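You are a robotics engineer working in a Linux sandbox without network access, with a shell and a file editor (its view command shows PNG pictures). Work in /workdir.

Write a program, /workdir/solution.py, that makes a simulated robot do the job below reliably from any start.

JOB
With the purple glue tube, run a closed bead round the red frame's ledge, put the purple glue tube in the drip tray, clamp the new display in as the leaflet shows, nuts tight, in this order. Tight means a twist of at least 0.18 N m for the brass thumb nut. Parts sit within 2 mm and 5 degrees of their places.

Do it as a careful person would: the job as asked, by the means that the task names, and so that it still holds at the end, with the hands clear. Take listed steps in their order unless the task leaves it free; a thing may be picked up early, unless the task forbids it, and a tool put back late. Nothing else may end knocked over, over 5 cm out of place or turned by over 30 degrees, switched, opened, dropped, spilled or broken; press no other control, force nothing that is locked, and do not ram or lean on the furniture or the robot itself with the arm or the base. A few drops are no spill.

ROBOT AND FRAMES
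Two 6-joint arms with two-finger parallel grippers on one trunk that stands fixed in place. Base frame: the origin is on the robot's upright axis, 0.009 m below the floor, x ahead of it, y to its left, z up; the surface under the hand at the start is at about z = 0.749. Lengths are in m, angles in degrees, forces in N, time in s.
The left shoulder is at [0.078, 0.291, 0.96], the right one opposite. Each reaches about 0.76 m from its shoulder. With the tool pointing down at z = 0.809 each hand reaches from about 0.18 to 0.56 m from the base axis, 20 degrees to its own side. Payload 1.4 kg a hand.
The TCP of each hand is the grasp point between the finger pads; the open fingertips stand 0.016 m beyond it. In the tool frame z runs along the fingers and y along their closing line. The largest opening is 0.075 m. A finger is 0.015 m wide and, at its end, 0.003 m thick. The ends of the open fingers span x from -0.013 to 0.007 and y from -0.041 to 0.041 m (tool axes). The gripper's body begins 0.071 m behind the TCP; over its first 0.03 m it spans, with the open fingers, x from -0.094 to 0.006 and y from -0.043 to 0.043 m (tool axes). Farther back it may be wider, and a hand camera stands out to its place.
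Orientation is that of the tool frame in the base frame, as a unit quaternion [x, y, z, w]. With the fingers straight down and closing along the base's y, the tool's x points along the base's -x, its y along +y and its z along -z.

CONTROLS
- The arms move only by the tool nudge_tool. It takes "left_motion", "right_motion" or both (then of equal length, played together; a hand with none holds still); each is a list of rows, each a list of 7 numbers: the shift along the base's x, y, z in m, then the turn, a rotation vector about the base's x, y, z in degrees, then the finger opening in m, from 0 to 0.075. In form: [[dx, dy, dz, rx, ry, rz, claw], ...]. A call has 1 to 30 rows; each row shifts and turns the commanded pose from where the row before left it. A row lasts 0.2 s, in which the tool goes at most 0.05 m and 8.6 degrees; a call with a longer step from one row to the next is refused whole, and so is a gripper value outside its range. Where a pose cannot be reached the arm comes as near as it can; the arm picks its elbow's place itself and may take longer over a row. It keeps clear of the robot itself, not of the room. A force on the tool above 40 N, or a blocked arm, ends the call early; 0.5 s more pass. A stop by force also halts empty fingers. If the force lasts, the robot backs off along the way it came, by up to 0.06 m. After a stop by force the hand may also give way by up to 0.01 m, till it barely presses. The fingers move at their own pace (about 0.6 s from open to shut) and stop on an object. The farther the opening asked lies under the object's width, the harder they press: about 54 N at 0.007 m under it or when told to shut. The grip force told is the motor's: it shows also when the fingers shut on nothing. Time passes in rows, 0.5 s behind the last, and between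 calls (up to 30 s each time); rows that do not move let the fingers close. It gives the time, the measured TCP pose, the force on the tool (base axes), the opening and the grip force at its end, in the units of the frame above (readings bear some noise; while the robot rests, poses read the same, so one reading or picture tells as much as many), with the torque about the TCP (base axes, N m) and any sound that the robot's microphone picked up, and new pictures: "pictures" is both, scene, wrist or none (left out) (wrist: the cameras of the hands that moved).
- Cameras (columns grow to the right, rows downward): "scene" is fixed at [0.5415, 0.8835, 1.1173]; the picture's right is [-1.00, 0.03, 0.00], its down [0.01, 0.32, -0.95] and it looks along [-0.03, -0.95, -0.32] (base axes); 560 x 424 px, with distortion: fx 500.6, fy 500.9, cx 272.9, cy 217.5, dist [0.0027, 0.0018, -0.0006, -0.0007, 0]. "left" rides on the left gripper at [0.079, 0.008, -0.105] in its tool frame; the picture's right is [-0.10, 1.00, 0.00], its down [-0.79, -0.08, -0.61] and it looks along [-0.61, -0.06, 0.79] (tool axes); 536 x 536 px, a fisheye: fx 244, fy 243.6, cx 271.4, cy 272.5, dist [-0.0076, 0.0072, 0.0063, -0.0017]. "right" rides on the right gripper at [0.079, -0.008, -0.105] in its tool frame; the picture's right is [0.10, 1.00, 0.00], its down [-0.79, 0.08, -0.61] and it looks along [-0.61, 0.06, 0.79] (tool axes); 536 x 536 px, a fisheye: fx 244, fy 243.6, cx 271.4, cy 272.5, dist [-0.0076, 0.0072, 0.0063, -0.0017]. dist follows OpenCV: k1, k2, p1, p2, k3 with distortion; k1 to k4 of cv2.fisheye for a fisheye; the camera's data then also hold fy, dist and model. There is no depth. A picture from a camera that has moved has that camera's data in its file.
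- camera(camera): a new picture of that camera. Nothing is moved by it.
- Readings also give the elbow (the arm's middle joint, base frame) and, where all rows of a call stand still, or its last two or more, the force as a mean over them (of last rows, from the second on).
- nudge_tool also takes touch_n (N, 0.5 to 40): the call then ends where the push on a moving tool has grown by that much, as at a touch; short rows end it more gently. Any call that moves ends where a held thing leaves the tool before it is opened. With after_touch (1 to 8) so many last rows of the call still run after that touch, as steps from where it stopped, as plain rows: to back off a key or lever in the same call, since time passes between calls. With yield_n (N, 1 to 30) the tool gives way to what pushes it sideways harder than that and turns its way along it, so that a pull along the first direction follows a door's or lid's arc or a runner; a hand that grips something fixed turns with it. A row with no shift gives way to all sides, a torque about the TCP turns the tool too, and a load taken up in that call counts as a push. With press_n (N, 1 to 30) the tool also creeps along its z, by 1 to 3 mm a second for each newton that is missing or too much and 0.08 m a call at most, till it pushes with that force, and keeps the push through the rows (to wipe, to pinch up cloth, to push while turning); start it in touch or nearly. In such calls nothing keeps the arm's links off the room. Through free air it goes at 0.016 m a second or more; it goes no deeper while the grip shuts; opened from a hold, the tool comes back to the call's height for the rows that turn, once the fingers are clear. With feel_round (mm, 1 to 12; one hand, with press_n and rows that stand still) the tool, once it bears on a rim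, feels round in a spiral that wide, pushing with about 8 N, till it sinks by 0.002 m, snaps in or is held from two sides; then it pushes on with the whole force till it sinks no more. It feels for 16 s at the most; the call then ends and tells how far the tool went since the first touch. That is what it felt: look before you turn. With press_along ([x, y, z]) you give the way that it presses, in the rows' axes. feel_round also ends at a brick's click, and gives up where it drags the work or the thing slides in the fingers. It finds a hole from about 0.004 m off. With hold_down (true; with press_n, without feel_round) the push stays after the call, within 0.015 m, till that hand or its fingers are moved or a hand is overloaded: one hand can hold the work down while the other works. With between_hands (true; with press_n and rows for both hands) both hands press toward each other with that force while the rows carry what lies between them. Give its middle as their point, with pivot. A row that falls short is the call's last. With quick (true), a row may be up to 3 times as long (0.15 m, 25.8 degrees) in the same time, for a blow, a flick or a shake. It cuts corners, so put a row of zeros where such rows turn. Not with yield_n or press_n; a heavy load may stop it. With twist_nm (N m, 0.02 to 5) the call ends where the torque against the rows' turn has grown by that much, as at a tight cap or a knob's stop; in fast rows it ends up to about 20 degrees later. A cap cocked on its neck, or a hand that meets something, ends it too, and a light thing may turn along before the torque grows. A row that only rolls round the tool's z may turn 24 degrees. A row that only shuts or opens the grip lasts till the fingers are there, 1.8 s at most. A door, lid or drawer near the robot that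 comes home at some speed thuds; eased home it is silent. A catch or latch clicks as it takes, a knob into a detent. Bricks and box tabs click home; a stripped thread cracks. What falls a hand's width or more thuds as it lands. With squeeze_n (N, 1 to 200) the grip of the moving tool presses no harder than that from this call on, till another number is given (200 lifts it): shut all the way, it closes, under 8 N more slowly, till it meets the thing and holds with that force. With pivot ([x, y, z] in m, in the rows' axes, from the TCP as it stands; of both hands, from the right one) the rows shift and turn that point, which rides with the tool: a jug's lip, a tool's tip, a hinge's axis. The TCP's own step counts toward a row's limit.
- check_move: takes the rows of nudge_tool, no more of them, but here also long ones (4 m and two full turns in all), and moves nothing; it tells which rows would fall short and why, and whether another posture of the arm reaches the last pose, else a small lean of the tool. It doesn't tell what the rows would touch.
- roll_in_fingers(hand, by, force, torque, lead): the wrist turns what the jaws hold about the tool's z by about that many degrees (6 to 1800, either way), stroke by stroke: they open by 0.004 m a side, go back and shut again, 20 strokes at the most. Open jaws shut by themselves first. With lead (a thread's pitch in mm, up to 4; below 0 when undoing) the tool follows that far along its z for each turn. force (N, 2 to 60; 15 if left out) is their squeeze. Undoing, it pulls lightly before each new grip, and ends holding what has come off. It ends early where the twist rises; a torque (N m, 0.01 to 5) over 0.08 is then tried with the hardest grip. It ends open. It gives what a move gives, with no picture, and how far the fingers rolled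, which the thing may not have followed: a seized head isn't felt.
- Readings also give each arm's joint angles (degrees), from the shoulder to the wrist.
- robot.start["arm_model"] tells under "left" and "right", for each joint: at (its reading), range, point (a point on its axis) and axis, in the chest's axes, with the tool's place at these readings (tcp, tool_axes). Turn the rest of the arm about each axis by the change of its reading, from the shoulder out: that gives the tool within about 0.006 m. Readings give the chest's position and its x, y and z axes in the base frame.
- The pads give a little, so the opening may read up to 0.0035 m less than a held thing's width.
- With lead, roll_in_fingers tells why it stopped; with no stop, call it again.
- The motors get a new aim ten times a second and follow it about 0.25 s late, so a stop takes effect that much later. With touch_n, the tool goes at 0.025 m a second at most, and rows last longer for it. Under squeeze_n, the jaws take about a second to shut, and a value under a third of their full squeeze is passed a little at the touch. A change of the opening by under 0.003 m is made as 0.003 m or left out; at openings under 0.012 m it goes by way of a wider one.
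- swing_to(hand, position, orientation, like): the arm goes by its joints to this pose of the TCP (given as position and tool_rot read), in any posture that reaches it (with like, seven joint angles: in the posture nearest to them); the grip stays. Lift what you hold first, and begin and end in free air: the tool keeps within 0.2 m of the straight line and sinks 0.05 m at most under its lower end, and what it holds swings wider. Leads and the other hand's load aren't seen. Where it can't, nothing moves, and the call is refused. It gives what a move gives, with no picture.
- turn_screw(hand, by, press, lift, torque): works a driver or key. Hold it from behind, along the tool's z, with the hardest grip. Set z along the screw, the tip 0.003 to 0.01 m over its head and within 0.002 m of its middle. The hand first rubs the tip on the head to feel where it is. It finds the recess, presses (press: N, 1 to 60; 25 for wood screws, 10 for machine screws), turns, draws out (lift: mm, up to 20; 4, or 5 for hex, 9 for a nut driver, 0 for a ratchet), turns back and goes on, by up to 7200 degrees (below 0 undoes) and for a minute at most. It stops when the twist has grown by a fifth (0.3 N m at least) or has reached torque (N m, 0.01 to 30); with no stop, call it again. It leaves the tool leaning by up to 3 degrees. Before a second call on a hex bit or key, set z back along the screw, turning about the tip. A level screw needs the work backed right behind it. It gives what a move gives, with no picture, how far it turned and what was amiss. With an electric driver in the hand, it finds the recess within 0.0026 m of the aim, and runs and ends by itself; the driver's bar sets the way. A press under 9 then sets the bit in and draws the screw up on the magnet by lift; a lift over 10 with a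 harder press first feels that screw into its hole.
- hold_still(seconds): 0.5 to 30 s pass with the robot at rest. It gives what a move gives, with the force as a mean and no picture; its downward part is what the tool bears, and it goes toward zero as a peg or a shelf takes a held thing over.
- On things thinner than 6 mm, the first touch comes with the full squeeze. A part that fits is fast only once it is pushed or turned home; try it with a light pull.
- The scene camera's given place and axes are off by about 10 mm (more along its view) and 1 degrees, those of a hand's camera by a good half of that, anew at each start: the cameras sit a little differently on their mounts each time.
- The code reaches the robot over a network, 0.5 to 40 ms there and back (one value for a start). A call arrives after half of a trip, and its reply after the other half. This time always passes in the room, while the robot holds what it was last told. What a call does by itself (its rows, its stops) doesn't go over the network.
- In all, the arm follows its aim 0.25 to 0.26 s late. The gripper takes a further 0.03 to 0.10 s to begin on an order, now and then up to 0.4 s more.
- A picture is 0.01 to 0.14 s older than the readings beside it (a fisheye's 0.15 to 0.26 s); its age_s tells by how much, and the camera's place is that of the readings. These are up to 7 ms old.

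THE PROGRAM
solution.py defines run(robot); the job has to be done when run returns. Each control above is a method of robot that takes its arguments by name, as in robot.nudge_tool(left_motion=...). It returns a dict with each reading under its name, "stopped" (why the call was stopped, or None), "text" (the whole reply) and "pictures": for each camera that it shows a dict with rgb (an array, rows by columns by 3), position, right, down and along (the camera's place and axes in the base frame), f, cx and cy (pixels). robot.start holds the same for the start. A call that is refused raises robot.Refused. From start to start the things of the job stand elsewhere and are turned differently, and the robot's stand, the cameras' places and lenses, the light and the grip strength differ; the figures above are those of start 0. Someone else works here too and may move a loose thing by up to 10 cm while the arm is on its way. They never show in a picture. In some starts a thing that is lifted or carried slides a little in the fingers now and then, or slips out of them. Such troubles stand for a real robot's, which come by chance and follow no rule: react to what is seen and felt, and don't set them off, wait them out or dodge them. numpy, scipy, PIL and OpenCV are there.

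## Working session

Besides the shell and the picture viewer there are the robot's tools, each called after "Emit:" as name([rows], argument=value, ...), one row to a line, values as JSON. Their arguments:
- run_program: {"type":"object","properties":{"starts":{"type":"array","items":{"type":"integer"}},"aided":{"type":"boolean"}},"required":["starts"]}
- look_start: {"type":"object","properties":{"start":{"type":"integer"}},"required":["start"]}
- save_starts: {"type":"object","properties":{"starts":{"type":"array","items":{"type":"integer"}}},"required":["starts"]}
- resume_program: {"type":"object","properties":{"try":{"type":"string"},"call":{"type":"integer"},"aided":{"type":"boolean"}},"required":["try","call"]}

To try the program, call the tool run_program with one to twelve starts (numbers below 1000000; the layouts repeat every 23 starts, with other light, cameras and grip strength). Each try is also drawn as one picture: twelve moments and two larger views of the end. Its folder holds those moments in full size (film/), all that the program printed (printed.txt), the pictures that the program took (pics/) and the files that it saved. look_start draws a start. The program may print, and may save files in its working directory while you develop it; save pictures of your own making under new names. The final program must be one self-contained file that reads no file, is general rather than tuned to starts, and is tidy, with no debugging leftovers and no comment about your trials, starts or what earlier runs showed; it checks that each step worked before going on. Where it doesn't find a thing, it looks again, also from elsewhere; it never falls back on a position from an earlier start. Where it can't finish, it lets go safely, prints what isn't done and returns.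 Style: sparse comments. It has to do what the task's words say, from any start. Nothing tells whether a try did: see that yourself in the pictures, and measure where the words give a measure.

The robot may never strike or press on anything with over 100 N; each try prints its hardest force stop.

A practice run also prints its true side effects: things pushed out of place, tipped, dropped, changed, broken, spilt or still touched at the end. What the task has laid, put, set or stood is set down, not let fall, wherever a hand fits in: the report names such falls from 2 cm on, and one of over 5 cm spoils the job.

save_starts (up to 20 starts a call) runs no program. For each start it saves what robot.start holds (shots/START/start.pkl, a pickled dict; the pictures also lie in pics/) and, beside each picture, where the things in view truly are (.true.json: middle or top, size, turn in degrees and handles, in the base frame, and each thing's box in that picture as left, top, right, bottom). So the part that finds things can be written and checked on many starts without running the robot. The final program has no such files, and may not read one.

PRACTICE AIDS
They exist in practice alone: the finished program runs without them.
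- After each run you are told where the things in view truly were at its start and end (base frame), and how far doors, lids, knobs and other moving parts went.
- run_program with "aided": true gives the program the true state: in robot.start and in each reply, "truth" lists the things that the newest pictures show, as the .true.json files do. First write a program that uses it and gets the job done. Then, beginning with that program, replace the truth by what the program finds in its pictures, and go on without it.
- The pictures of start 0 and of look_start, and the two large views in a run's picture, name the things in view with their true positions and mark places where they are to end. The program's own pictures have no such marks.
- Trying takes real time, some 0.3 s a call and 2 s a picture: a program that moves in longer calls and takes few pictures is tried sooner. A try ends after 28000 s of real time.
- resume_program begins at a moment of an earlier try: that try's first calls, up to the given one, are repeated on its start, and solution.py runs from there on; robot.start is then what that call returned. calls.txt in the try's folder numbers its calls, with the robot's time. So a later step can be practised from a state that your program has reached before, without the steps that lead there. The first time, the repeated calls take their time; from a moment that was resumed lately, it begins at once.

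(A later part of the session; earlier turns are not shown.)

```bash
cd /workdir && cat src/things.py
```

```text
# ---------------------------------------------------- the things of the job

NEARBY = 0.005 * np.array([0 * X, X, -X, Y, -Y])


def level(T):
    return pose(T[:3, 3], rot(Z * math.atan2(T[1, 0], T[0, 0])))


def merit(fit):
    return fit.support * fit.count ** 0.25


def blocks(*rows):
    """Rounded upright boxes from rows of (x, y, half x, half y, corner radius, bottom, top) in mm."""
    return np.array([[x, y, (low + high) / 2, a - r, b - r, (high - low) / 2, r] for x, y, a, b, r, low, high in rows]) * MM


def pinch(azimuth, tilt, clear, bite=0.007):
    """Tool pose whose fingertips end clear above a thing's underside and by bite past its middle."""
    height = clear + 0.007 * math.cos(tilt) + 0.006 * abs(math.sin(tilt))
    return pose(Z * height, facing(azimuth, tilt)) @ pose(Z * (bite - 0.016))


class Thing:
    """A thing of the job: how it looks, what room it takes and how it is held."""

    period, rest, size, sure = 180, 0.0, 0.05, 0.6
    spread, play, wobble = (6, 6, 8, 6, 6, 4), (2, 2, 2, 2, 2, 2), 0.0
    spots, tint = np.zeros((0, 3)), LIGHT
    squeeze, gape, weight, nearby, rigid = 12, OPEN, 0.0, 1.0, True

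    def __init__(self, T=None):
        self.pose, self.lost = T, T is None
        self.home = self.hold = self.hand = None
        self.seen, self.tried = [], []

    @property
    def centre(self):
        return apply(self.pose, self.blocks[0, :3])

    @property
    def in_hand(self):
        return self.hand is not None and self.hand.load is self

    def distance(self, points, radii=0):
        p = abs(apply(inv(self.pose), points)[:, None] - self.blocks[:, :3]) - self.blocks[:, 3:6]
        side = norm(np.maximum(p[..., :2], 0), axis=2) + np.minimum(p[..., :2].max(2), 0) - self.blocks[:, 6]
        outside = np.hypot(np.maximum(side, 0), np.maximum(p[..., 2], 0))
        return ((outside + np.minimum(np.maximum(side, p[..., 2]), 0)).min(1) - radii).min()

    def near(self, T, within):
        return (abs(gap(np.eye(4), inv(T) @ self.pose)) < metric(within)).all()

    def coloured(self, views, T):
        shares = [np.zeros(0)]
        for view in views if len(self.spots) else []:
            uv = view.pixel(apply(T, self.spots))
            colour = view.sample(view.rgb, uv)[view.sees(uv)]
            shares.append(colour @ self.tint / (colour.mean(1) + 10))
        shares = np.concatenate(shares)
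        self.shares = shares  #DEV
        return (shares < 0.15).sum() <= 0.25 * len(shares)

    def upright(self, T):
        return level(T) if T[2, 2] > math.cos(rad(self.wobble)) else T

    def showing(self, T):
        return self.edges

    def match(self, views, guess, spread=None, reaches=(8, 4, 2), prior=None):
        fit = Fit(views, self.showing(guess), guess, self.spread if spread is None else spread, reaches, prior)
        close = min(norm(gap(view.pose, fit.pose)[:3]) for view in views) < 0.5
        fit.good = close and fit.support > self.sure and fit.count > 15 and self.coloured(views, fit.pose)
        return fit

    def refound(self, views, spread):
        shifts = *NEARBY, 0.005 * Z, -0.005 * Z
        return max((self.match(views, moved(self.pose, shift), spread, prior=self.pose) for shift in shifts), key=counted)

    def polish(self, views, fit):
        """Hop out of a fit that has caught on other edges near by."""
        for _ in range(3):
            ray = unit(fit.pose[:3, 3] - views[-1].pose[:3, 3])
            hops = [0.003 * depth * ray + 0.25 * fit.pose[:3, :3] @ shift for depth in (0, 1, -1) for shift in NEARBY]
            best = max((self.match(views, moved(fit.pose, hop), self.play, (2.5, 2, 2), fit.pose) for hop in hops), key=counted)
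            if best.count < 1.03 * fit.count + 2:
                break
            fit = best
        return fit

    def track(self, views):
        """The thing's pose in the hand, from views placed in the tool's frame."""
        fit = other = self.match(views, self.hold, self.play, (6, 3, 2))
        swings = [pose(axes=rot(Y * angle)) for angle in rad([-30, -20, -12, -5, 5, 12, 20, 30])]
        slides = [pose(shift * far) for shift in NEARBY[1:, [0, 2, 1]] for far in (1, 2.5)]
        for enough, slips in ((0.8, swings + slides), (0.52, [slide @ swing for slide in slides for swing in swings])):
            if other.support < enough:
                other = max(other, *(self.match(views, T @ self.hold, self.play, (10, 5, 3, 2)) for T in slips), key=merit)
        if other.count > 1.2 * fit.count and other.support > 1.25 * fit.support:
            fit = other
        if not self.rigid:
            return fit
        fit, earlier, self.seen = self.polish(views, fit), self.seen[-6:], views
        if earlier:
            joint = self.polish(earlier + views, self.match(earlier + views, self.hold, self.play, (3, 2)))
            steady = self.match(views, joint.pose, np.full(6, 0.001), (2,))
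            if steady.count > 0.87 * fit.count:
                fit, self.seen = steady, earlier + views
        return fit

    def seeds(self, views, ground, count):
        return scan(views, self.edges, ground, rad(np.arange(0, self.period, 5)), count)

    def candidates(self, views, ground, count=10):
        fits = [self.match(nearest(views, T @ pose(self.blocks[0, :3]), self.size), T) for T in self.seeds(views, ground, count)]
        return sorted((fit for fit in fits if fit.good), key=merit, reverse=True)

    def grasps(self):
        return [((tilt / 40) ** 2, pinch(rad(azimuth), rad(tilt), self.clear)) for azimuth in self.azimuths for tilt in self.tilts]

    def stances(self):
        return [pose(axes=rot(Z * turn)) for turn in rad(np.arange(0, self.period, 30))]

    def approach(self, grasp, distance):
        return moved(self.pose @ grasp, Z * distance)

    def fills(self, opening):
        return -0.0045 < opening - self.width < 0.0012

    def held(self, tool):
        hold = inv(tool) @ self.pose
        middle = apply(hold, Z * inv(hold)[2, 3])
        return moved(hold, -Y * middle[1])


class Press(Thing):
    name, period, rest, sure = "press", 360, -TABLE_Z, 0.8
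    spread = (20, 20, 30, 6, 6, 5)
    edges = PRESS_EDGES
    blocks = blocks((0, 0, 66, 112, 0, -12, 0), (0, 0, 36, 78, 8, 0, 6), *((x, y, 3, 3, 3, 0, 35) for x, y, _ in STUDS / MM))


class Tray(Thing):
    name = "drip tray"
    edges = TRAY_EDGES
    blocks = blocks((0, 0, 110, 42, 0, 0, 4), *((107 * s, 0, 3, 42, 0, 0, 18) for s in (1, -1)),
                    *((0, 40 * s, 110, 3, 0, 0, 18) for s in (1, -1)))


class Stand(Thing):
    name, period, size, sure = "glue stand", 1, 0.03, 0.33
    spread = (6, 6, 2, 0.1, 0.1, 1)
    edges = staticmethod(stand_edges)
    blocks = blocks((0, 0, 20, 20, 20, 0, 62), (0, 0, 35, 35, 35, 0, 5))


class Tube(Thing):
    name, size, sure, lift = "glue tube", 0.02, 0.4, 0.09
    width, squeeze, gape, weight, rigid = 0.018, 8, 0.055, 0.4, False
    nearby = np.array([0.1, 1, 0.2, 1, 0.2, 0.5])
    spread, play = (5, 5, 5, 4, 4, 20), (4, 4, 3, 3, 3, 1)
    solids = TUBE_SOLIDS
    blocks = blocks((0, 0, 21, 12, 10, 22, 153), (0, 0, 3, 3, 3, 0, 22))

    @staticmethod
    def standing(T):
        return T[2, 2] > 0.7

    @property
    def sheathed(self):
        return self.standing(self.pose)

    @staticmethod
    def edges(eye, above=0.0):
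        edges = np.concatenate([tube_outline(eye), tube_edges(eye)])
        return edges[edges["at"][:, 2] > above]

    def showing(self, T):
        return functools.partial(self.edges, above=(0.1 * T[2, 2] - 0.044) * (self.standing(T) and not self.in_hand))

    def seeds(self, views, ground, count):
        """Upright or leaning in the stand, or lying once it has been in a hand."""
        leans = [0 * X, *(rot(Z * heading) @ X * lean for heading in rad(np.arange(0, 360, 30)) for lean in rad([14, 26]))]
        seeds = [T @ pose(Z * 0.062 + 0.01 * np.cross(lean, Z), rot(lean)) @ pose(Z * (0.03 * norm(lean) - 0.05), rot(Z * yaw))
                 for T in scan(views, stand_edges, ground, np.zeros(1), 2)
                 for lean in (leans if self.hand else leans[:1]) for yaw in rad([0, 45, 90, 135])]
        if not self.hand:
            return seeds
        flat = self.lying(0, 90, 0, 0.083)
        ground, count = ground + Z * 0.016, count // 2
        outlined = scan(views, shifted(self.edges(Y), flat), ground, rad(np.arange(0, 360, 5)), count)
        ways = [self.lying(*way) for way in itertools.product((0, 180), (96, 84), (0, 30, -30), (0.075, 0.083, 0.091))]
        return seeds + [T @ way for T in (*outlined, *purple_patches(views, ground)) for way in ways]

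    def candidates(self, views, ground, count=10):
        def close(T):
            return nearest(views, T @ pose(Z * 0.088), self.size)

        def fitted(T):
            return self.match(close(T), T)

        def purple(T):
            return purpleness(close(T), apply(T, TUBE_LABEL)).mean() > 0.012

        fits = sorted((fit for fit in map(fitted, self.seeds(views, ground, count)) if purple(fit.pose)), key=merit)
        fits = [fit for up in (True, False) for fit in [fit for fit in fits if self.standing(fit.pose) == up][-4:]]
        for turns in ((0, 30, 60, 90, -60, -30), (0, 12, -12)):
            fits = [max(fit, *(fitted(fit.pose @ pose(Z * slide, rot(Z * turn))) for turn in rad(turns) for slide in (0, 0.006, -0.006)),
                        key=merit) for fit in fits]
        return [fit for fit in fits if fit.good and purple(fit.pose) and (self.standing(fit.pose) or fit.support > 0.52)]

    @staticmethod
    def lying(heading, pitch, roll, middle):
        return pose(-Z * 0.004, rot(Z * rad(heading)) @ rot(X * rad(pitch)) @ rot(Z * rad(roll))) @ pose(-Z * middle)

    def stances(self):
        return [moved(self.lying(heading, 80, roll, 0.076), Z * 0.028) for heading in range(0, 360, 30) for roll in range(0, 360, 45)]

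    def grasps(self):
        turns, backs = (range(-30, 31, 15), [0]) if self.sheathed else (range(-90, 90, 15), [0.011])
        return [(((tilt - 55) / 20) ** 2 + abs(turn) / 20, pose(Z * 0.095, facing(rad(side + turn), rad(tilt))) @ pose(-Z * back))
                for side in (0, 180) for turn in turns for tilt in (45, 55, 65, 75, 90) for back in backs]

    def approach(self, grasp, distance):
        T = self.pose @ grasp
        return moved(T, -1.6 * distance * unit(T[:3, 2] * [1, 1, 0.3]) if self.sheathed else Z * distance)

    def fills(self, opening):
        return 0.011 < opening < 0.045

    def held(self, tool):
        hold = super().held(tool)
        return hold @ pose(axes=rot(Z * self.sheathed * wrap(math.atan2(-hold[1, 0], hold[1, 1]), np.pi)))


class Display(Thing):
    name, period, rest = "display", 360, 0.012
    edges, solids = DISPLAY_EDGES, [DISPLAY_SOLID]
    blocks = blocks((0, 0, 34, 76.5, 8, 0, 3))
    spots, tint = circle(0.002, 0.003, (0, 0.062), 4), RED
    width, squeeze, weight, clear, lift = 0.068, 30, 0.6, -0.001, 0.03
    azimuths, tilts, turns = (-90, 90), range(-15, 46, 5), (0,)


class Pad(Thing):
    name, rest, sure = "rubber pad", 0.012, 0.48
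    solids = [PAD_SOLID]
    blocks = blocks((0, 0, 28, 72, 0, 0, 8))
    spots, tint = rounded(0.02, 0.064, 0.008), ORANGE
    width, squeeze, weight, clear, lift = 0.056, 22, 0.7, 0.002, 0.03
    azimuths, tilts, turns = (-90, 90), range(-15, 46, 5), (0, 180)

    def edges(self, eye):
        """The rubber is narrower while it is squeezed."""
        return pad_edges(eye, 27.1 if self.in_hand else 27.83)


class Plate(Thing):
    name, rest, size, sure = "press plate", 0.012, 0.06, 0.55
    edges, solids, holes = staticmethod(plate_edges), [SHEET, KNOB], STUDS * [1, 1, 0]
    blocks = blocks((0, 0, 62, 84, 0, 0, 8), (0, 0, 15, 15, 15, 8, 35), (0, 0, 62, 84, 0, -16, 0))
    width, squeeze, gape, weight, clear, lift = 0.03, 40, 0.06, 2.5, 0.014, 0.035
    azimuths, tilts, turns = range(0, 360, 10), range(0, 56, 5), (0, 180)
    SEAT = 0.0155

    def stances(self):
        return [moved(T, Z * 0.009) for T in super().stances()]


class Nut(Thing):
    name, period, size, sure = "thumb nut", 1, 0.01, 0.42
    spread, play, wobble = (6, 6, 6, 10, 10, 0.01), (2, 2, 2, 0.5, 0.5, 0.01), 13
    solids, holes = [NUT_SOLID], np.zeros((1, 3))
    blocks = blocks((0, 0, 13, 13, 13, 0, 14))
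    spots, tint = circle(0.007, 0.011, count=8), BRASS
    width, squeeze, gape, weight, clear, lift = 0.026, 30, 0.042, 0.5, 0.003, 0.03
    turns = range(0, 360, 15)
    stud, thread, drags = None, 0.0047, ()

    def edges(self, eye):
        """In the hand's shade, contrast tells more than colour."""
        brassy = nut_edges(eye)
        plain = brassy.copy()
        plain["kind"] = EITHER
        return np.concatenate([brassy, plain]) if self.in_hand else brassy

    @staticmethod
    def on_rim(heading):
        return pose(Z * 0.0125, rot(Z * rad(heading)) @ rot(Y * rad(90))) @ pose(-Z * 0.009)

    def seeds(self, views, ground, count):
        ways = [np.eye(4)]
        if self.home is not None:
            ways += [*map(self.on_rim, range(0, 360, 30)), pose(Z * 0.014, rot(Y * np.pi))]
        return [T @ way for T in super().seeds(views, ground, count) for way in ways]

    def stances(self):
        return [np.eye(4), *map(self.on_rim, range(45, 360, 90) if self.pose[2, 2] < -0.5 else ())]

    def grasps(self):
        usual = itertools.product(self.turns, (0, 10, 20, 30, 40, 46, 50, 55, 60, 75, 90, 110, 130, 143, -130), [0.007])
        far = itertools.product(range(0, 360, 4), (46, 49, 52, 54), [0.003])
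        return [(min(abs(tilt) / 40, 1.5) ** 2 + 500 * (0.007 - bite), pinch(rad(azimuth), rad(tilt), self.clear, bite))
                for azimuth, tilt, bite in (*usual, *far)]
```

```bash
cd /workdir && cat src/look.py
```

```text
# ------------------------------------------------------------ finding things

class Lookout(Bench):
    """Finds the things and keeps both arms calibrated on the press."""

    SURVEY = [(20, 0.25, 10), (15, 0.47, 25), (-12, 0.5, 30), (-40, 0.48, 25), (-55, 0.3, 5), (-15, 0.25, 5)]

    def __init__(self, robot):
        super().__init__(robot)
        self.frame = np.eye(4)
        self.fitted = []

    def look(self, arm):
        other = self.other(arm)
        joints = balls(other, other.q)[[4, 7, 8, 10], :3]
        cube = box(*[(-0.035, 0.035)] * 3)
        view = arm.look()
        nearer = np.sign(view.within(other.tool).pose[1, 3])
        view = view.without(other.tool, gripper_solids(other.opening, [nearer] if other.load in self.nuts else (1, -1)))
        return view.without(np.eye(4), [np.r_[a + cube, b + cube] for a, b in zip(joints, joints[1:])])

    def unloaded(self, view):
        for thing in filter(None, (arm.load for arm in self.arms)):
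            view = view.without(thing.pose, thing.solids)
        return view

    def survey(self, arm):
        views = []
        for place in self.SURVEY:
            if arm.solve(self.berth(arm, *place)) is not None:
                self.travel(arm, self.berth(arm, *place))
                views.append(self.unloaded(self.look(arm)))
        return views

    def glances(self, arm, target, radius, count, eyes=()):
        views, shown = [], target + circle(radius, count=8)
        for _ in range(count):
            self.vantage(arm, target, shown, 0.15 + radius, afresh(target, [*eyes, *(view.pose[:3, 3] for view in views)], 50))
            views.append(self.unloaded(self.look(arm)))
        return views

    def watch(self, arm, target, distance, steep, coming=()):
        """Have the other hand's camera look on."""
        eye, shown = apply(arm.tool, arm.mount[:3, 3]), apply(self.press.pose, BASE_EDGES["at"][::15])
        fresh = afresh(target, eye, steep)

        def past_fingers(back):
            return 2 * fresh(back) + 8 * (unit(back * [1, 1, 0.2]) @ arm.tool[:3, 1]) ** 12

        self.vantage(self.other(arm), target, shown, distance, past_fingers if arm.load in self.nuts else fresh, coming)

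    def take_stock(self):
        for arm in self.arms:
            self.park(arm)
        everything = []
        for arm in self.arms:
            views = self.survey(arm)
            self.calibrate(arm, views)
            views += self.glances(arm, self.press.centre, 0.1, 3)
            self.calibrate(arm, views[-3:])
            self.park(arm)
            for view in views:
                view.pose = arm.place(view.q) @ arm.mount
            everything += views
        for thing in self.things[1:]:
            self.spot(thing, everything, BENCH, [thing.rest])
        self.ground = Ground(everything, self.table)
        self.posts = self.ground.posts
        for thing in (self.display, self.pad, self.tray, self.stand):
            if not thing.lost:
                self.posts = self.posts[norm(self.posts - thing.centre, axis=1) > 0.15]
        if self.tube.lost:
            self.search(self.tube)
        self.floor = self.table + 0.006

    def calibrate(self, arm, views):
        seen = [(view, fits[0]) for view in views if (fits := self.press.candidates([view], BENCH + Z * (self.table - TABLE_Z), 2))]
        seen = [(view, fit) for view, fit in seen if fit.count > 150]
        if self.press.lost and seen:
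            T = max((fit for _, fit in seen), key=counted).pose
            self.press.pose, self.press.lost = level(T), False
            self.table = T[2, 3] + TABLE_Z
        arm.sightings += [sighting(view, fit, 0.0005, rad(0.08)) for view, fit in seen]
        if not arm.sightings:
            raise Setback("the press with the red frame is not in sight")
        arm.calibrate(self.press.pose)

    def spot(self, thing, views, region, heights):
        rivals = [other for other in self.things if type(other) is type(thing) and other is not thing and not other.lost]
        fits = [fit for height in heights for fit in thing.candidates(views, region + Z * (self.table + height))
                if all(norm(gap(fit.pose, other.pose, Z * 0.007)[:3]) > 0.014 for other in rivals)
                and (thing.rigid or self.press.distance(apply(fit.pose, [Z * 0.03, Z * 0.08])) > 0.005)]
        if fits:
            thing.pose, thing.lost = thing.upright(max(fits, key=merit).pose), False
            DEV.tell(self, "spot", thing, max(fits, key=merit))  #DEV
        return bool(fits)

    def search(self, thing):
        """Look for a thing round its last place, then all over the bench."""
        heights = (0, 0.012, 0.024, 0.036) if thing.hand else (0, 0.012)
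        free = [arm for arm in self.arms if not arm.load]
        if thing.pose is not None:
            target = np.r_[thing.centre[:2], self.table + 0.03]
            arm = min(self.arms, key=lambda arm: norm(target - arm.chain.foot) + 0.2 * (arm not in free))
            with contextlib.suppress(Setback):
                if self.other(arm) in free:
                    self.park(self.other(arm))
                if self.spot(thing, self.glances(arm, target, 0.12, 4), around(target, 0.18), heights):
                    return
        if not self.spot(thing, [view for arm in free for view in self.survey(arm)], BENCH, heights):
            raise Setback(f"the {thing.name} is not in sight")

    def refit(self, thing, views, spread=None):
        fit = thing.refound(views, spread)
        DEV.tell(self, "refit", thing, fit)  #DEV
        if not fit.good:
            thing.lost = True
            raise Setback(f"the {thing.name} is not where it was")
        thing.pose = thing.upright(fit.pose)

    def marks(self, eye):
        """The edges of the press as it now looks."""
        parts = [BASE_EDGES]
        if self.plate not in self.fitted:
            parts.append(shifted(RIM if self.fitted else FRAME_EDGES, self.frame))
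        for thing in self.fitted[1:]:
            T = inv(self.press.pose) @ thing.pose
            parts.append(shifted(thing.edges(apply(inv(T), eye)), T))
        parts += [stud_edges(eye, stud) for k, stud in enumerate(STUDS) if all(nut.stud != k for nut in self.nuts)]
        return np.concatenate(parts)

    def find_marks(self, view):
        fits = []
        for thing in self.things:
            if thing.hand and not thing.lost and thing not in self.fitted:
                view = view.without(thing.pose, [KNOB, *SHEET_SIDES] if thing is self.plate else thing.solids)
        for shifts, spread, reaches, enough in (([0], 1, (6, 3, 2), 0.75), (NEARBY, 1, (10, 6, 3, 2), 0.5), (3 * NEARBY, 2.5, (16, 10, 6, 3, 2), 0)):
            fits += [Fit([view], self.marks, moved(self.press.pose, shift), np.repeat([5, 1], 3) * spread, reaches, self.press.pose)
                     for shift in shifts]
            if max(fits, key=counted).support > enough:
                break
        return max(fits, key=counted)

    def anchor(self, arm):
        """A picture whose camera pose, and with it the hand's, is set right by the press."""
        view = self.look(arm)
        fit = self.find_marks(view)
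        before = arm.tool  #DEV
        view.anchored = fit.count * fit.support > (28 if fit.support > 0.45 else 75)
        if view.anchored:
            if fit.support > 0.65 and fit.count > 150 and all(abs(q - arm.q).max() > rad(15) for q, _, _ in arm.sightings):
                arm.sightings.append(sighting(view, fit, 0.0005, rad(0.08)))
                arm.calibrate(self.press.pose)
            arm.pin(sighting(view, fit), self.press.pose)
            view.pose = arm.tool @ arm.mount
        DEV.say(f"{'anchor' if fit.support > 0.55 else 'WEAK'} {arm.side} {fit.count} {fit.support:.2f}", gap(before, arm.tool)[:3] / MM); arm.log[-1] += (view.pose,)  #DEV
        return view

    def follow_frame(self, views):
        """The frame lies loose between its guides."""
        views = [self.unloaded(view) for view in views]
        fit = Fit(views, RIM if self.fitted else FRAME_EDGES, self.press.pose @ self.frame, (0.7, 0.7, 0.01, 0.01, 0.01, 0.4), (4, 2))
        if fit.support > 0.6 and fit.count > 30:
            self.frame = inv(self.press.pose) @ fit.pose
        DEV.say(f"frame {fit.count} {fit.support:.2f}", gap(np.eye(4), self.frame)[[0, 1, 5]] * [1000, 1000, 57.3])  #DEV

    def measure(self, arm):
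        """See with both cameras how the held thing sits in the hand."""
        thing = arm.load
        views = [self.anchor(self.other(arm)), self.anchor(arm)]
        if not any(view.anchored for view in views):
            raise Setback("the press cannot be made out")
        fit = thing.track([view.within(arm.tool) for view in views])
        told = copy.copy(fit); told.pose = arm.tool @ fit.pose; DEV.tell(self, f"measure{len(thing.seen)}", thing, told, arm.tool @ thing.hold)  #DEV
        if fit.support < thing.sure * (0.65 if thing.rigid else 1) or fit.count < 15:
            raise Setback(f"the {thing.name} cannot be made out in the hand")
        thing.pose, thing.hold = arm.tool @ fit.pose, fit.pose
        if not self.fitted:
            self.follow_frame(views)
        return views
```

```bash
cd /workdir && cat src/job.py
```

```text
# ------------------------------------------------------------------ the job

BEAD, LEDGE = (loop(rounded(0.03205, 0.0744, LEDGE_Z, 0.0055), LIGHT, spacing=spacing) for spacing in (0.0049, 0.001))


class Job(Handler):
    TRIES = 8
    NOZZLE_GAP = 0.0019
    STRIDE = 7.5
    PITCH = 0.001
    # The twist beyond the wrist's own drag, for a weak and for a strong grip.
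    TIGHT = 0.24, 0.28

    def __init__(self, robot):
        super().__init__(robot)
        self.pressure, self.laps = 25, 0
        self.dry = list(range(len(BEAD)))

    def clear_press(self):
        """Move away the nuts that will be hard to get at once the plate is on."""
        for nut in self.nuts:
            def use(arm, grasp):
                return self.brushing(nut, grasp)

            if nut.lost and nut.pose is not None:
                self.search(nut)
            cost, arm, grasp = self.choose(self.holds(nut), use)
            arm and print(f"brushing {self.brushing(nut, grasp):.1f} cost {cost:.1f}")  #DEV
            if nut.in_hand or arm and use(arm, grasp) > 7:
                self.shunt(nut, use, np.inf)

    def over_ledge(self, station, yaw, height):
        """The tube's pose at a station of the bead, leaning away from the studs."""
        at = BEAD["at"][station]
        return self.press.pose @ self.frame @ pose(at + Z * height, rot(-Y * at[0] * 3.2) @ rot(Z * yaw))

    def gluing_yaw(self, arm, grasp):
        return min(((max(self.cost(arm, self.over_ledge(k, yaw, 0) @ grasp, 0.02, self.tube) for k in range(0, len(BEAD), 11)), yaw)
                    for yaw in rad(np.arange(0, 360, 20))), key=first)

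    def take_tube(self):
        arm = self.pick(self.tube, lambda arm, grasp: self.gluing_yaw(arm, grasp)[0] + 40 * norm(self.tray.centre - arm.chain.foot))
        if Tube.standing(self.tube.home):
            self.stand.pose, self.stand.lost = pose([*apply(self.tube.home, Z * 0.04)[:2], self.table]), False
        return arm

    def run_bead(self):
        arm = self.take_tube()
        if self.dry:
            self.glue(arm)
        self.stand_aside(arm)
        self.dry = self.gaps(self.overview(self.other(arm)), min(0.58 + 0.08 * self.laps, 0.85))
        if len(self.dry) > len(BEAD) / 3:
            self.pressure = min(self.pressure + 4, 33)
        if self.dry:
            raise Setback("the bead of glue is not closed")

    def glue(self, arm):
        tube = self.tube
        yaw = self.gluing_yaw(arm, inv(tube.hold))[1]

        def tool(station, height=0.0):
            return self.over_ledge(station, yaw, height) @ inv(tube.hold)

        self.travel(arm, tool(self.dry[0], 0.055))
        descent = [0.04, 0.008]
        while self.dry:
            stretch = [station for station in self.dry if station < self.dry[0] + 15]
            self.watch(arm, apply(self.in_frame(0.014), BEAD["at"][stretch].mean(0)), 0.2, 35, [arm.reach(tool(k)) for k in stretch])
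            self.measure(arm)
            while descent:
                arm.glide(tool(self.dry[0], descent.pop(0)))
            for station in stretch:
                self.dose(arm, station, yaw)
                self.dry.pop(0)
            if self.dry and self.dry[0] > stretch[-1] + 3:
                self.rise(arm, 0.04)
                return self.glue(arm)
        self.laps += 1
        self.rise(arm, 0.05)

    def stand_aside(self, arm):
        """Swing the tube away from the press, so that the other hand can look at the bead."""
        foot, above = arm.chain.foot, apply(self.press.pose, Z * 0.13)
        start = moved(arm.tool, Z * (above[2] - 0.05 - self.tube.pose[2, 3]))
        inward = unit((foot - start[:3, 3]) * [1, 1, 0])

        def dislike(T):
            cost = self.cost(arm, T, 0.02, self.tube)
            return cost if cost == np.inf else cost + 200 * abs(norm(balls(arm, arm.solve(T))[4:, :3] - above, axis=1).min() - 0.19)

        self.travel(arm, min((pose(foot, rot(Z * rad(swing) * np.sign(foot[1]))) @ pose(-foot) @ moved(start, pull * inward)
                              for swing in range(0, 41, 8) for pull in (0, 0.05, 0.1, 0.15)), key=dislike))

    def skim(self, arm, station, yaw):
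        """Carry the nozzle along above the ledge."""
        here = norm(apply(self.press.pose @ self.frame, BEAD["at"]) - self.tube.pose[:3, 3], axis=1).argmin()
        self.close_in(arm, self.over_ledge(here, yaw, 0), 0.014)
        way = np.linspace(here, here + wrap(station - here, len(BEAD)), 12).round().astype(int) % len(BEAD)
        for stations in (way[:1], dict.fromkeys(way)):
            arm.trace([arm.reach(self.over_ledge(k, yaw, 0.01) @ inv(self.tube.hold)) for k in stations], speed=0.3)

    def dose(self, arm, station, yaw):
        goal = functools.partial(self.over_ledge, station, yaw, self.NOZZLE_GAP)
        if norm(gap(self.tube.pose, goal())[:3] * [1, 1, 3]) > 0.009:
            self.skim(arm, station, yaw)
            self.measure(arm)
        self.align(arm, goal, (*(1.8 - 0.9 * abs(self.press.pose[:2, :3] @ BEAD["out"][station])), 0.8, 2, 2, 4))
        arm.grip(0, 2, squeeze_n=self.pressure)
        DEV.say("dose", station, arm.reply[arm.side + "_finger_force"], arm.opening)  #DEV
        arm.grip(0, 1, squeeze_n=self.tube.squeeze)

    def overview(self, arm):
        """Two close pictures of the whole frame, from either side."""
        views, shown = [], apply(self.press.pose, rounded(0.045, 0.09, 0.007))
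        for side in unit(np.array([[0.42, 0.15, 1], [-0.48, 0.05, 1]])) @ self.press.pose[:3, :3].T:
            self.vantage(arm, apply(self.press.pose, Z * 0.013), shown, 0.14, lambda back: 20 * norm(back - side) ** 2)
            views.append(self.unloaded(self.anchor(arm)).without(self.press.pose, STUDS[:, None] + PIN))
        if not all(view.anchored for view in views):
            raise Setback("the press cannot be made out")
        self.follow_frame(views)
        return views

    def gaps(self, views, palest):
        """The stations near which the pale ledge still shows instead of black glue."""
        nearness, paleness = np.zeros(len(LEDGE)), np.ones(len(LEDGE))
        inward = LEDGE["at"] - np.multiply.outer([-0.1, 0.3, 0.7, 2.5, 3.1, 3.7], LEDGE["out"]) * MM
        for view in views:
            view = view.within(self.in_frame(0))
            uv, sight = view.pixel(inward), view.pose[:3, 3] - LEDGE["at"]
            light = ndimage.uniform_filter1d(view.sample(view.rgb, uv) @ LIGHT, 3, mode="wrap")
            floor = ndimage.median_filter(light[3:].max(0), 31, mode="wrap")
            near = ndimage.minimum_filter(view.sees(uv).all(0), 7, mode="wrap") * sharpness(view, inward[0])
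            near[(sight * LEDGE["out"]).sum(1) > 0.7 * sight[:, 2]] /= 4
            paleness = np.where(near > nearness, light[:3].min(0) / (floor + 1), paleness)
            nearness = np.maximum(near, nearness)
        print("paleness", np.percentile(paleness, [10, 50, 90, 99, 100]) * 100, paleness.argmax(), "near", np.percentile(nearness, [0, 10, 50])); np.save("pale", [paleness, nearness])  #DEV
        return np.flatnonzero((cdist(BEAD["at"], LEDGE["at"][paleness > palest]) < 0.003).any(1)).tolist()

    def lying_in_tray(self, arm):
        tube, options = self.tube, []
        body = np.concatenate(TUBE_SOLIDS)
        for heading, pitch, roll in itertools.product((-98, -90, -82, 82, 90, 98), (6, 14, 22), range(0, 360, 15)):
            axes = rot(Z * rad(heading)) @ rot(X * rad(90 - pitch)) @ rot(Z * rad(roll))
            points = body @ axes.T
            lying = pose(-(points.min(0) + points.max(0)) / 2 * [1, 1, 0] + Z * (0.006 - points[:, 2].min()), axes)
            fall = apply(lying, Z * 0.076)[2] - 0.015
            edgewise = math.asin(axes[2, 0])
            for x in (-0.012, 0, 0.012):
                T = moved(lying, (x, -0.011 * edgewise * np.sign(axes[1, 0]), 0))
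                tool = self.tray.pose @ T @ inv(tube.hold)
                if tool[2, 2] < 0 and arm.solve(moved(tool, Z * 0.04)) is not None:
                    cost = self.cost(arm, tool, 0.035, tube) + (fall / 0.012) ** 4 + 60 * abs(x) + (edgewise / 1.1) ** 6 + abs(abs(heading) - 90) / 10
                    options.append((cost, T))
        cost, T = min(options, key=first, default=(np.inf, None))
        if cost == np.inf:
            raise Setback("the drip tray is out of reach")
        print(f"tray cost {cost:.1f}", T[:3, 3] / MM, deg(arm.solve(self.tray.pose @ T @ inv(tube.hold))).round())  #DEV
        return T

    def tube_in_tray(self):
        tube, tray = self.tube, self.tray
        views = self.glances(tube.hand, tray.centre, 0.08, 2)
        for some in (views, views[:1], views[1:]):
            for T in purple_patches(some, around(tray.centre, 0.13) + Z * (tray.pose[2, 3] + 0.027)):
                DEV.say("patch", (inv(tray.pose) @ T)[[0, 1, 1], [3, 3, 1]] * [1000, 1000, 57])  #DEV
                if (abs((inv(tray.pose) @ T)[[0, 1, 1], [3, 3, 1]]) < [0.045, 0.028, 0.52]).all():
                    tube.pose = T @ pose((0, 0.076, -0.012), rot(X * np.pi / 2))
                    return True
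        tube.lost = True
        return False

    def lay_tube(self):
        tube, tray = self.tube, self.tray
        if tray.lost:
            self.search(tray)
        if not tube.in_hand and self.tube_in_tray():
            return
        arm = self.pick(tube, lambda arm, grasp: 40 * norm(tray.centre - arm.chain.foot))
        self.park(self.other(arm))
        lying = self.lying_in_tray(arm)
        self.travel(arm, moved(tray.pose @ lying, Z * 0.04) @ inv(tube.hold))
        self.refit(tray, [self.unloaded(self.look(arm))], (5, 5, 1.5, 0.3, 0.3, 3))
        arm.glide(moved(tray.pose @ lying, Z * 0.005) @ inv(tube.hold), 0.03)
        arm.settle(tray.pose @ lying @ inv(tube.hold), within=(3, 3, 1.5, 2, 2, 2), tries=5)
        self.release(arm, 0.04, 0.045)
        if not self.tube_in_tray():
            raise Setback("the glue tube is not lying in the drip tray")

    def in_frame(self, height):
        return self.press.pose @ self.frame @ pose(Z * height)

    def seat_display(self):
        display = self.display
        if display.lost:
            self.search(display)
        if any(arm.load for arm in self.arms) or not display.near(self.in_frame(0.005), (5, 5, 4, 4, 6, 3)):
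            self.fitted = []
            arm, _ = self.bring(display, self.in_frame(0.01))
            tips = apply(inv(display.hold), hand_points(0.07))[:, 2].min()
            self.align(arm, lambda: self.in_frame(0.009 - min(tips, 0)), (0.45, 0.5, 0.8, 0.6, 1, 0.3))
            self.release(arm)
        self.fitted, arm = [display], display.hand
        self.park(self.other(arm))
        for _ in range(4):
            hidden = self.hidden_rim(arm)
            if not len(hidden):
                return
            self.rub(arm, -self.press.pose[:3, :3] @ unit(hidden["out"].mean(0)))
        raise Setback("the display does not lie flush in the frame")

    def hidden_rim(self, arm):
        """Where the display rides up on the frame, it hides a stretch of the red rim from a camera across from it."""
        views, amounts, across = self.overview(arm), [], []
        self.display.pose = self.in_frame(0.005)
        self.refit(self.display, views, (4, 4, 1, 0.3, 0.3, 2))
        points = apply(self.in_frame(0), RIM["at"] + np.multiply.outer(np.arange(-3.5, 3.6, 0.25), RIM["out"]) * MM)
        grey = apply(self.in_frame(0), RIM["at"] + 0.012 * RIM["out"])
        for view in views:
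            colour = view.sample(view.rgb, view.pixel(points))
            colour /= np.median(view.sample(view.rgb, view.pixel(grey)), 0) + 1
            amounts.append(np.maximum(colour[..., 0] - 1.15 * colour[..., 1:].mean(2), 0).sum(0))
            sight = RIM["at"] - apply(inv(self.press.pose), view.pose[:3, 3])
            slope = (sight * RIM["out"]).sum(1) / -sight[:, 2]
            across.append(view.sees(view.pixel(points)).all(0) & (slope > 0.2) & (slope < 0.9))
        amounts, across = np.array(amounts), np.array(across)
        if not across.any():
            raise Setback("the frame's rim cannot be made out")
        hidden = (across & (amounts < 0.16 * np.percentile(amounts[across], 80))).any(0)
        print("rim", across.any(0).sum(), np.percentile(amounts[across], [0, 3, 10, 50, 80]), np.flatnonzero(hidden), apply(inv(self.press.pose), [v.pose[:3, 3] for v in views]).ravel() / MM)  #DEV
        return RIM[ndimage.uniform_filter(hidden * 1.0, 21, mode="wrap") > 0.6]

    def rub(self, arm, way):
        """Slide the display a little with the fingertips."""
        touch = self.in_frame(0.01) @ inv(self.display.hold)
        arm.claw = 0
        self.travel(arm, moved(touch, Z * 0.012))
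        self.anchor(arm)
        arm.glide(moved(touch, -Z * 0.006), 0.02, free=False)
        arm.trace([arm.reach(moved(touch, 0.005 * way - Z * 0.006))], free=False, rest=3)
        self.rise(arm, 0.03)
        arm.claw = OPEN

    def lay_pad(self):
        place = between(self.press.pose, self.press.pose @ self.frame, 0.5)
        arm, goal = self.bring(self.pad, moved(place, Z * 0.0095))
        self.align(arm, lambda: goal, (0.5, 0.5, 0.8, 0.8, 1.2, 0.7))
        self.release(arm)
        self.check(self.pad, moved(goal, -Z * 0.002), (1.1, 1.1, 2, 3, 4, 2))
        self.fitted.append(self.pad)

    def thread(self, arm, over, stride, within):
        """Lower a held thing past where it can catch on the studs, trying a little aside where it does."""
        thing = arm.load
        near = unit((apply(arm.tool, arm.mount[:3, 3]) - over[:3, 3]) * [1, 1, 0])
        side = np.cross(Z, near)
        for offset in (0, near, 0, 2 * near, side, -side, -near):
            goal = moved(over, stride * offset)
            self.align(arm, lambda: goal, within)
            arm.ease(moved(goal, -Z * 0.0075) @ inv(thing.hold), thing.hold[:3, 3], within, 0.0026, False)
            self.measure(arm)
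            print("thread", gap(over, thing.pose)[:3] / MM)  #DEV
            if apply(inv(over) @ thing.pose, thing.holes)[:, 2].max() < -0.0045 and norm(gap(over, thing.pose)[:2]) < 0.005:
                return
            arm.settle(moved(arm.tool, Z * gap(thing.pose, over)[2]), tries=3, free=False)
        raise Setback(f"the {thing.name} catches on a stud")

    def fit_plate(self):
        arm, over = self.bring(self.plate, moved(self.press.pose, Z * 0.038))
        for depth in (0, 0.016):
            self.thread(arm, moved(over, -Z * depth), 0.0005, (0.45, 0.45, 1, 0.7, 0.7, 0.3))
        self.release(arm)
        self.check(self.plate, moved(over, Z * (Plate.SEAT - 0.038)), (2.2, 2.2, 1.6, 1.2, 1.5, 2))
        self.fitted.append(self.plate)

    def next_nut(self, tops):
        """The nut for the first of the bare studs, when all are shared out as handily as can be."""
        def effort(nut, holds, turn):
            distance = norm(nut.centre - tops[turn][:3, 3])
            if turn == 0 and (nut.in_hand or distance < 0.04):
                return -100 * (1 + nut.in_hand)
            cost = self.choose(holds, self.fitting(nut, tops[turn]))[0]
            beside_plate = self.plate.distance([nut.centre]) < 0.02
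            return (cost if cost < self.AWKWARD else 7) + 5 * distance - 2 * turn * beside_plate

        loose = [nut for nut in self.nuts if nut.stud is None]
        for nut in loose:
            if nut.lost:
                self.search(nut)
        efforts = [[effort(nut, holds, turn) for turn in range(len(tops))] for nut, holds in zip(loose, map(self.holds, loose))]
        return loose[linear_sum_assignment(efforts)[1].argmin()]

    def start_nut(self, k):
        tops = [self.press.pose @ pose(stud + Z * 0.0025) for stud in STUDS[k:]]
        nut = self.next_nut(tops)
        arm, over = self.bring(nut, tops[0])
        self.thread(arm, over, 0.0013, (0.5, 0.5, 0.8, 1.5, 1.5, 5))
        self.release(arm, 0.025)
        self.check(nut, moved(over, -Z * 0.0085), (3, 3, 4, 15, 15, 360))
        nut.stud = k

    def stroke_poses(self, nut):
        """The arm and the longest clockwise sweep of tool poses round a nut."""
        options = []
        for arm, tilt in itertools.product(self.arms, (0, 10, 20, 30, 40)):
            sweep = [pinch(arm.bearing(nut.centre) + turn, rad(tilt), 0.005) for turn in rad(np.arange(112, -113, -self.STRIDE))]
            costs = np.array([self.cost(arm, moved(T, nut.pose[:3, 3]), nut.gape, nut) for T in sweep])
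            costs[[arm.solve(moved(T, nut.pose[:3, 3] + Z * 0.02)) is None for T in sweep]] = np.inf
            options += [(run.start - run.stop + tilt / 5 + 5 * costs[run].max(), arm, sweep[run]) for limit in (1.2, 4)
                        for run, in ndimage.find_objects(ndimage.label(costs < limit)[0]) if run.stop - run.start > 6]
        if not options:
            raise Setback("no hand can turn the thumb nut")
        _, arm, sweep = min(options, key=first)
        hasattr(nut, "said") or print("strokes", arm.side, len(sweep), deg(math.acos(-sweep[0][2, 2])).round()); nut.said = 1  #DEV
        return arm, sweep

    def gauge(self, arm, nut):
        """How far a nut has gone down its stud."""
        view, stud = self.anchor(arm), apply(self.press.pose, STUDS[nut.stud])
        fit = max((nut.match([view], pose(stud - Z * depth), (0.4, 0.4, 3, 0.1, 0.1, 0.01)) for depth in (0.006, 0.009, 0.012)),
                  key=counted)
        DEV.tell(self, "gauge", nut, fit)  #DEV
        if not fit.good:
            raise Setback("the thumb nut does not show on its stud")
        nut.pose = pose([*stud[:2], fit.pose[2, 3]])
        return stud[2] - nut.pose[2, 3]

    def straddle(self, nut):
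        arm, sweep = self.stroke_poses(nut)
        self.park(self.other(arm))
        arm.claw = nut.gape
        self.travel(arm, moved(sweep[0], nut.pose[:3, 3] + Z * 0.02))
        self.gauge(arm, nut)
        arm.glide(moved(sweep[0], nut.pose[:3, 3]), 0.03)
        return arm, sweep

    def seize(self, arm, nut, sweep, squeeze):
        """Grip a nut at the start of a sweep; gives the postures that turn it."""
        path = [arm.reach(moved(T, nut.pose[:3, 3])) for T in sweep]
        arm.settle(arm.place(path[0]), within=(2, 2, 1.5, 3, 3, 5), tries=4)
        arm.clasp(squeeze, nut.width + 0.001)
        if not nut.fills(arm.opening):
            raise Setback("the fingers missed the thumb nut")
        return path[1:]

    def run_down(self, k):
        """Turn a nut down till it is just clear of the plate, which one nut alone would lever up."""
        nut = next(nut for nut in self.nuts if nut.stud == k)
        arm, sweep = self.straddle(nut)
        lead = (len(sweep) - 1) * self.STRIDE / 360 * self.PITCH
        least = min(self.gauge(arm, nut) + nut.thread / 2, 0.008)
        while nut.thread > lead / 2:
            path = self.seize(arm, nut, sweep, 15)
            arm.trace(path[:3], free=False, rest=2)
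            nut.drags += (arm.twist(nut.centre),)
            arm.trace(path[3:], free=False, rest=2)
            print(f"  stroke {nut.stud} {nut.drags[-1] * 100:.0f} {arm.twist(nut.centre) * 100:.0f}")  #DEV
            arm.grip(nut.gape, 2)
            nut.pose, nut.thread = moved(nut.pose, -Z * lead), nut.thread - lead
            arch = np.interp(range(len(sweep)), [0, 1, len(sweep) - 3, len(sweep) - 1], [0.006, 0.012, 0.012, 0.002])
            arm.trace([arm.reach(moved(T, nut.pose[:3, 3] + Z * lift)) for T, lift in zip(sweep[::-1], arch)], rest=1)
        if self.gauge(arm, nut) < least:
            nut.thread = 2 * self.PITCH
            raise Setback("the thumb nut does not run down its stud")
        self.rise(arm, 0.03)
        self.fitted.append(nut)

    def wrench(self, nut):
        """Turn a nut till it is tight, for one sweep at most; tells whether it hardly gave."""
        arm, sweep = self.straddle(nut)
        twists = [0]
        for q in self.seize(arm, nut, sweep, 50):
            arm.trace([q], free=False, rest=2)
            twists.append(arm.twist(nut.centre) - np.clip(np.median(nut.drags), 0.04, 0.15))
            if twists[-1] > np.clip(0.006 * arm.reply[arm.side + "_finger_force"], *self.TIGHT):
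                break
        print(f"  stroke {nut.stud}", " ".join(f"{t * 100:.0f}" for t in twists[1:]), "F%.0f" % arm.reply[arm.side + "_finger_force"])  #DEV
        arm.grip(nut.gape, 2)
        self.rise(arm, 0.03)
        return len(twists) <= min(5, len(sweep) - 1)

    def tighten(self):
        """Go round the nuts crosswise till none of them gives any more."""
        firm = 0
        for nut in sorted(self.nuts, key=lambda nut: nut.stud) * 12:
            try:
                firm = firm + 1 if self.wrench(nut) else 0
            except Setback as why:
                self.recover(why)
                firm = min(firm, 1)
            if firm > len(self.nuts):
                return
        raise Setback("the thumb nuts do not come tight")

    def steps(self):
        yield "finding the things", self.take_stock
        yield "room round the press", self.clear_press
        yield "the bead of glue", self.run_bead
        yield "the glue tube into the drip tray", self.lay_tube
        yield "the display into the frame", self.seat_display
        yield "the rubber pad onto the display", self.lay_pad
        yield "the press plate over the studs", self.fit_plate
        for k in range(len(STUDS)):
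            yield f"thumb nut {k + 1} onto its stud", functools.partial(self.start_nut, k)
            yield f"thumb nut {k + 1} down to the plate", functools.partial(self.run_down, k)
        yield "the thumb nuts tight", self.tighten

    def recover(self, why):
        print(f"Setback: {why}.")
        for arm in self.arms:
            with contextlib.suppress(Setback):
                if not arm.load and (arm.claw == 0 or arm.tool[2, 3] < self.table + 0.12):
                    self.release(arm, 0.04)

    def attempt(self, step):
        for _ in range(self.TRIES):
            try:
                step()
                return True
            except (Setback, ValueError, TypeError, IndexError, cv2.error) as why:
                isinstance(why, Setback) or DEV.say(__import__("traceback").format_exc())  #DEV
                self.recover(why)
        return False

    def put_back(self, arm):
        thing = arm.load
        if thing:
            home = [] if thing is self.tube else [thing.home]
            for place in itertools.chain(home, self.resting_places(thing)):
                if self.cost(arm, place @ inv(thing.hold), thing.gape, thing) < np.inf:
                    return self.set_down(arm, place)

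    def withdraw(self):
        """Set down what a hand still holds and take both hands clear."""
        if self.tube.in_hand:
            self.attempt(self.lay_tube)
        for action in (self.put_back, self.park):
            for arm in self.arms:
                self.attempt(functools.partial(action, arm))


def run(robot):
    job = Job(robot)
    undone = [name for name, _ in itertools.dropwhile(lambda step: job.attempt(step[1]), job.steps())]
    job.withdraw()
    print("Not done: " + "; ".join(undone) + "." if undone else "The job is done.")
```

```bash
cd /workdir && cat my/dev.py my/ed.py; grep -h "gripped" runs/054_*/detail.txt runs/052_*/detail.txt | sed -E 's/^\[[0-9]+\] gripped //' | awk '{k=$1; if($1=="thumb"||$1=="glue"||$1=="rubber"||$1=="press"){k=$2}; a[k]=a[k]" "($(NF-1)*1000)} END{for(k in a) print k, a[k]}'
```

```text
import time,sys,os
START=int((os.getcwd().split('start')+['-1'])[1])
np.set_printoptions(precision=1,suppress=True,linewidth=170)
class DEV:
    shots=0;tries=3;job=None;f=None
    @staticmethod
    def say(*a):
        if DEV.f is None: DEV.f=open('detail.txt','w')
        _print(f'[{DEV.shots}]',*a,file=DEV.f,flush=True)
    @staticmethod
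    def tell(job,what,thing,fit,ref=None):
        ref=thing.pose if ref is None else ref
        rel=gap(np.eye(4),inv(job.press.pose)@fit.pose)/metric(np.ones(6))
        DEV.say(what,thing.name,fit.count,f'{fit.support:.2f}',fit.good,'d',gap(ref,fit.pose)/metric(np.ones(6)),'at',rel,'col',np.round(np.percentile(getattr(thing,'shares',[]),[25,50])*100) if len(getattr(thing,'shares',[])) else '',DEV.err(job,thing,fit.pose))
    @staticmethod
    def err(job,thing,T):
        key={'glue tube':('purple',.0765),'display':('new display',.0015),'rubber pad':('rubber',.004),'press plate':('clear',.0172),'thumb nut':('nut',.007),'drip tray':('drip tray',.009)}.get(thing.name)
        a=max(job.arms,key=lambda a:a.reply['clock']);tr=getattr(a,'truth',None) or []
        if not key or getattr(job,'true',None) is None: return ''
        p=apply(inv(job.press.pose)@T,Z*key[1])
        c=[apply(inv(job.true),t['centre']) for t in tr if key[0] in t['name'] and 'centre' in t]
        return 'ERR '+str(min((p-x for x in c),key=norm)*1000) if c else ''
_print=print
def print(*a):
    DEV.say(*a)
    if VERBOSE or str(a[0]).startswith(('Not done',)): _print(*a)
def rebuild(job,robot,k):
    for a in job.arms: a.note(robot.start);a.claw=OPEN;a.load=None;a.local=a.local*0;a.rejoin()
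    P=job.press.pose;job.k=k
    if k>5: job.pad.pose=moved(P,Z*.0078);job.pad.hand=job.arms[0];job.fitted=[job.display,job.pad]
    if k>6: job.plate.home=job.plate.pose;job.plate.pose=moved(P,Z*.0157);job.plate.hand=job.arms[1];job.fitted.append(job.plate)
    free=[apply(P@inv(job.true),t['centre']) for c in('scene','left','right') for t in robot.camera(camera=c)['truth'] if 'nut' in t['name']]
    for j in range(max(0,(k-7)//2)):
        n=max((n for n in job.nuts if n.stud is None),key=lambda n:min(norm(p-n.centre) for p in free))
        n.stud=j;n.home=n.pose;n.pose=P@pose(STUDS[j]-Z*.0105);n.hand=job.arms[0];n.drags=(.08,);job.fitted.append(n)
def run(robot):
    if FROM:
        job=pload(f'/workdir/runs/{FROM}.pkl');DEV.shots=job.shots
        for a in job.arms: a.robot=robot
    else:
        job=Job(robot);job.k=0
        if globals().get('SHORT'): job.dry=[0,1,30,31]
        if 'truth' in robot.start:
            f=[t for t in robot.start['truth'] if t['name']=='red frame'][0];job.true=pose(np.array(f['centre'])-[0,0,.004],rot(Z*rad(f['yaw']+180)))
    if 'REBUILD' in globals(): rebuild(job,robot,REBUILD)
    line_=[]
    if START in globals().get('DROP',{}):
        dose=Job.dose;job.dry=list(range(DROP[START]-1,DROP[START]+8));done=[]
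        def drop(self,arm,station,yaw):
            if station==DROP[START] and not done:
                done.append(1);arm.load=None;arm.grip(.04,4);self.tube.lost=True;raise Setback('test drop')
            dose(self,arm,station,yaw)
        Job.dose=drop;globals()['LAST']=3
    if globals().get('SHORT'): Job.gaps=lambda *a:[]
    try:
        if 'EXP' in globals(): return EXP(job)
        for k,(name,step) in enumerate(job.steps()):
            if k<job.k or k in SKIP: continue
            if k>LAST: break
            ok=job.attempt(step);t=max(a.reply['clock'] for a in job.arms)
            line_.append(f'{k}:{t:.1f}');DEV.say('== step',k,name,ok,t,'cpu',round(time.process_time()))
            if not ok: print('Not done:',name);break
            job.k=k+1;job.shots=DEV.shots;pdump(job,f's{k}.pkl')
        if LAST==99: job.withdraw()
    except Exception as e:
        import traceback;DEV.say(traceback.format_exc());_print('CRASH',repr(e)[:80])
    finally:
        job.shots=DEV.shots;pdump(job,'end.pkl');_print(' '.join(line_),'pics',DEV.shots,'cpu',round(time.process_time()))
def sub(f,*pairs):
    p=f'/workdir/src/{f}.py' if '/' not in f else '/workdir/'+f;s=open(p).read()
    for a,b in zip(pairs[::2],pairs[1::2]):
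        assert s.count(a)==1,(f,s.count(a),a)
        s=s.replace(a,b)
    open(p,'w').write(s)
def put(f,start,end,new):
    p=f'/workdir/src/{f}.py' if '/' not in f else '/workdir/'+f;s=open(p).read();assert s.count(start)==1,(s.count(start),start);a=s.index(start);b=s.index(end,a+1) if end else len(s)
    open(p,'w').write(s[:a]+new+s[b:])
display  67 66.8 67.1 67.1 66.8 0.7 66.7 66.8 66.6 67 66.9 67 66.8 66.9 66.9 66.8 67 67 67 66.7 67 66.8 66.7
nut  24.8 24.8 24.8 24.8 24.5 24.4 24.6 24.1 24.6 24.8 25 24.6 24.6 25 25 25 25 24.6 24.6 25 25 24.3 24.5 25 24.5 24.9 24.8 24.8 24.8 25.7 24.8 24.5 24.5 24.5 24.1 24.4 24.6 24.4 24.4 24.5 24.5 24.7 24.7 25 24.6 24.6 24.6 24.3 24.8 24.8 24.6 24.8 24.8 24.4 24.6 24.8 24.8 24.8 25 24.5 24.9 24.9 24.9 24.6 24.9 24.9 24.9 24.8 24.8 24.8 24.7 25.2 24.4 24.4 24.8 25.2 24.8 25 25 24.4 24.6 24.9 24.9 24.9 24.9 24.6 24.4 24.4 24.9 24.6 24.9 24.8 24.5 24.2 24.2 24.8 25.1 25 25 24.7 25 24.5 24.7 24.7
pad  53.3 53.3 53.4 53.8 53.5 53.9 53.2 53.5 53.8 53.4 53.5 53.8 53.5 53.4 53.5 53.6 53.6 53.6 53.4 53.6 53.3 53.8
plate  29.5 28.8 29.3 29.3 28.9 29.3 29.1 28.8 29.1 29.3 28.8 28.6 28.8 28.7 28.8 29.3 29.2 28.8 28.7 29.3 29.3 29.3 29.1 29.3 29.3
tube  20.5 17.8 19.5 19.1 18.2 18.3 18.9 18 17.1 19.2 18.9 18.1 17.4 18.2 18 17.3 20.1 23.2 36.9 18.1 18.1 18 17.7 19.5 19.1 19.2
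```

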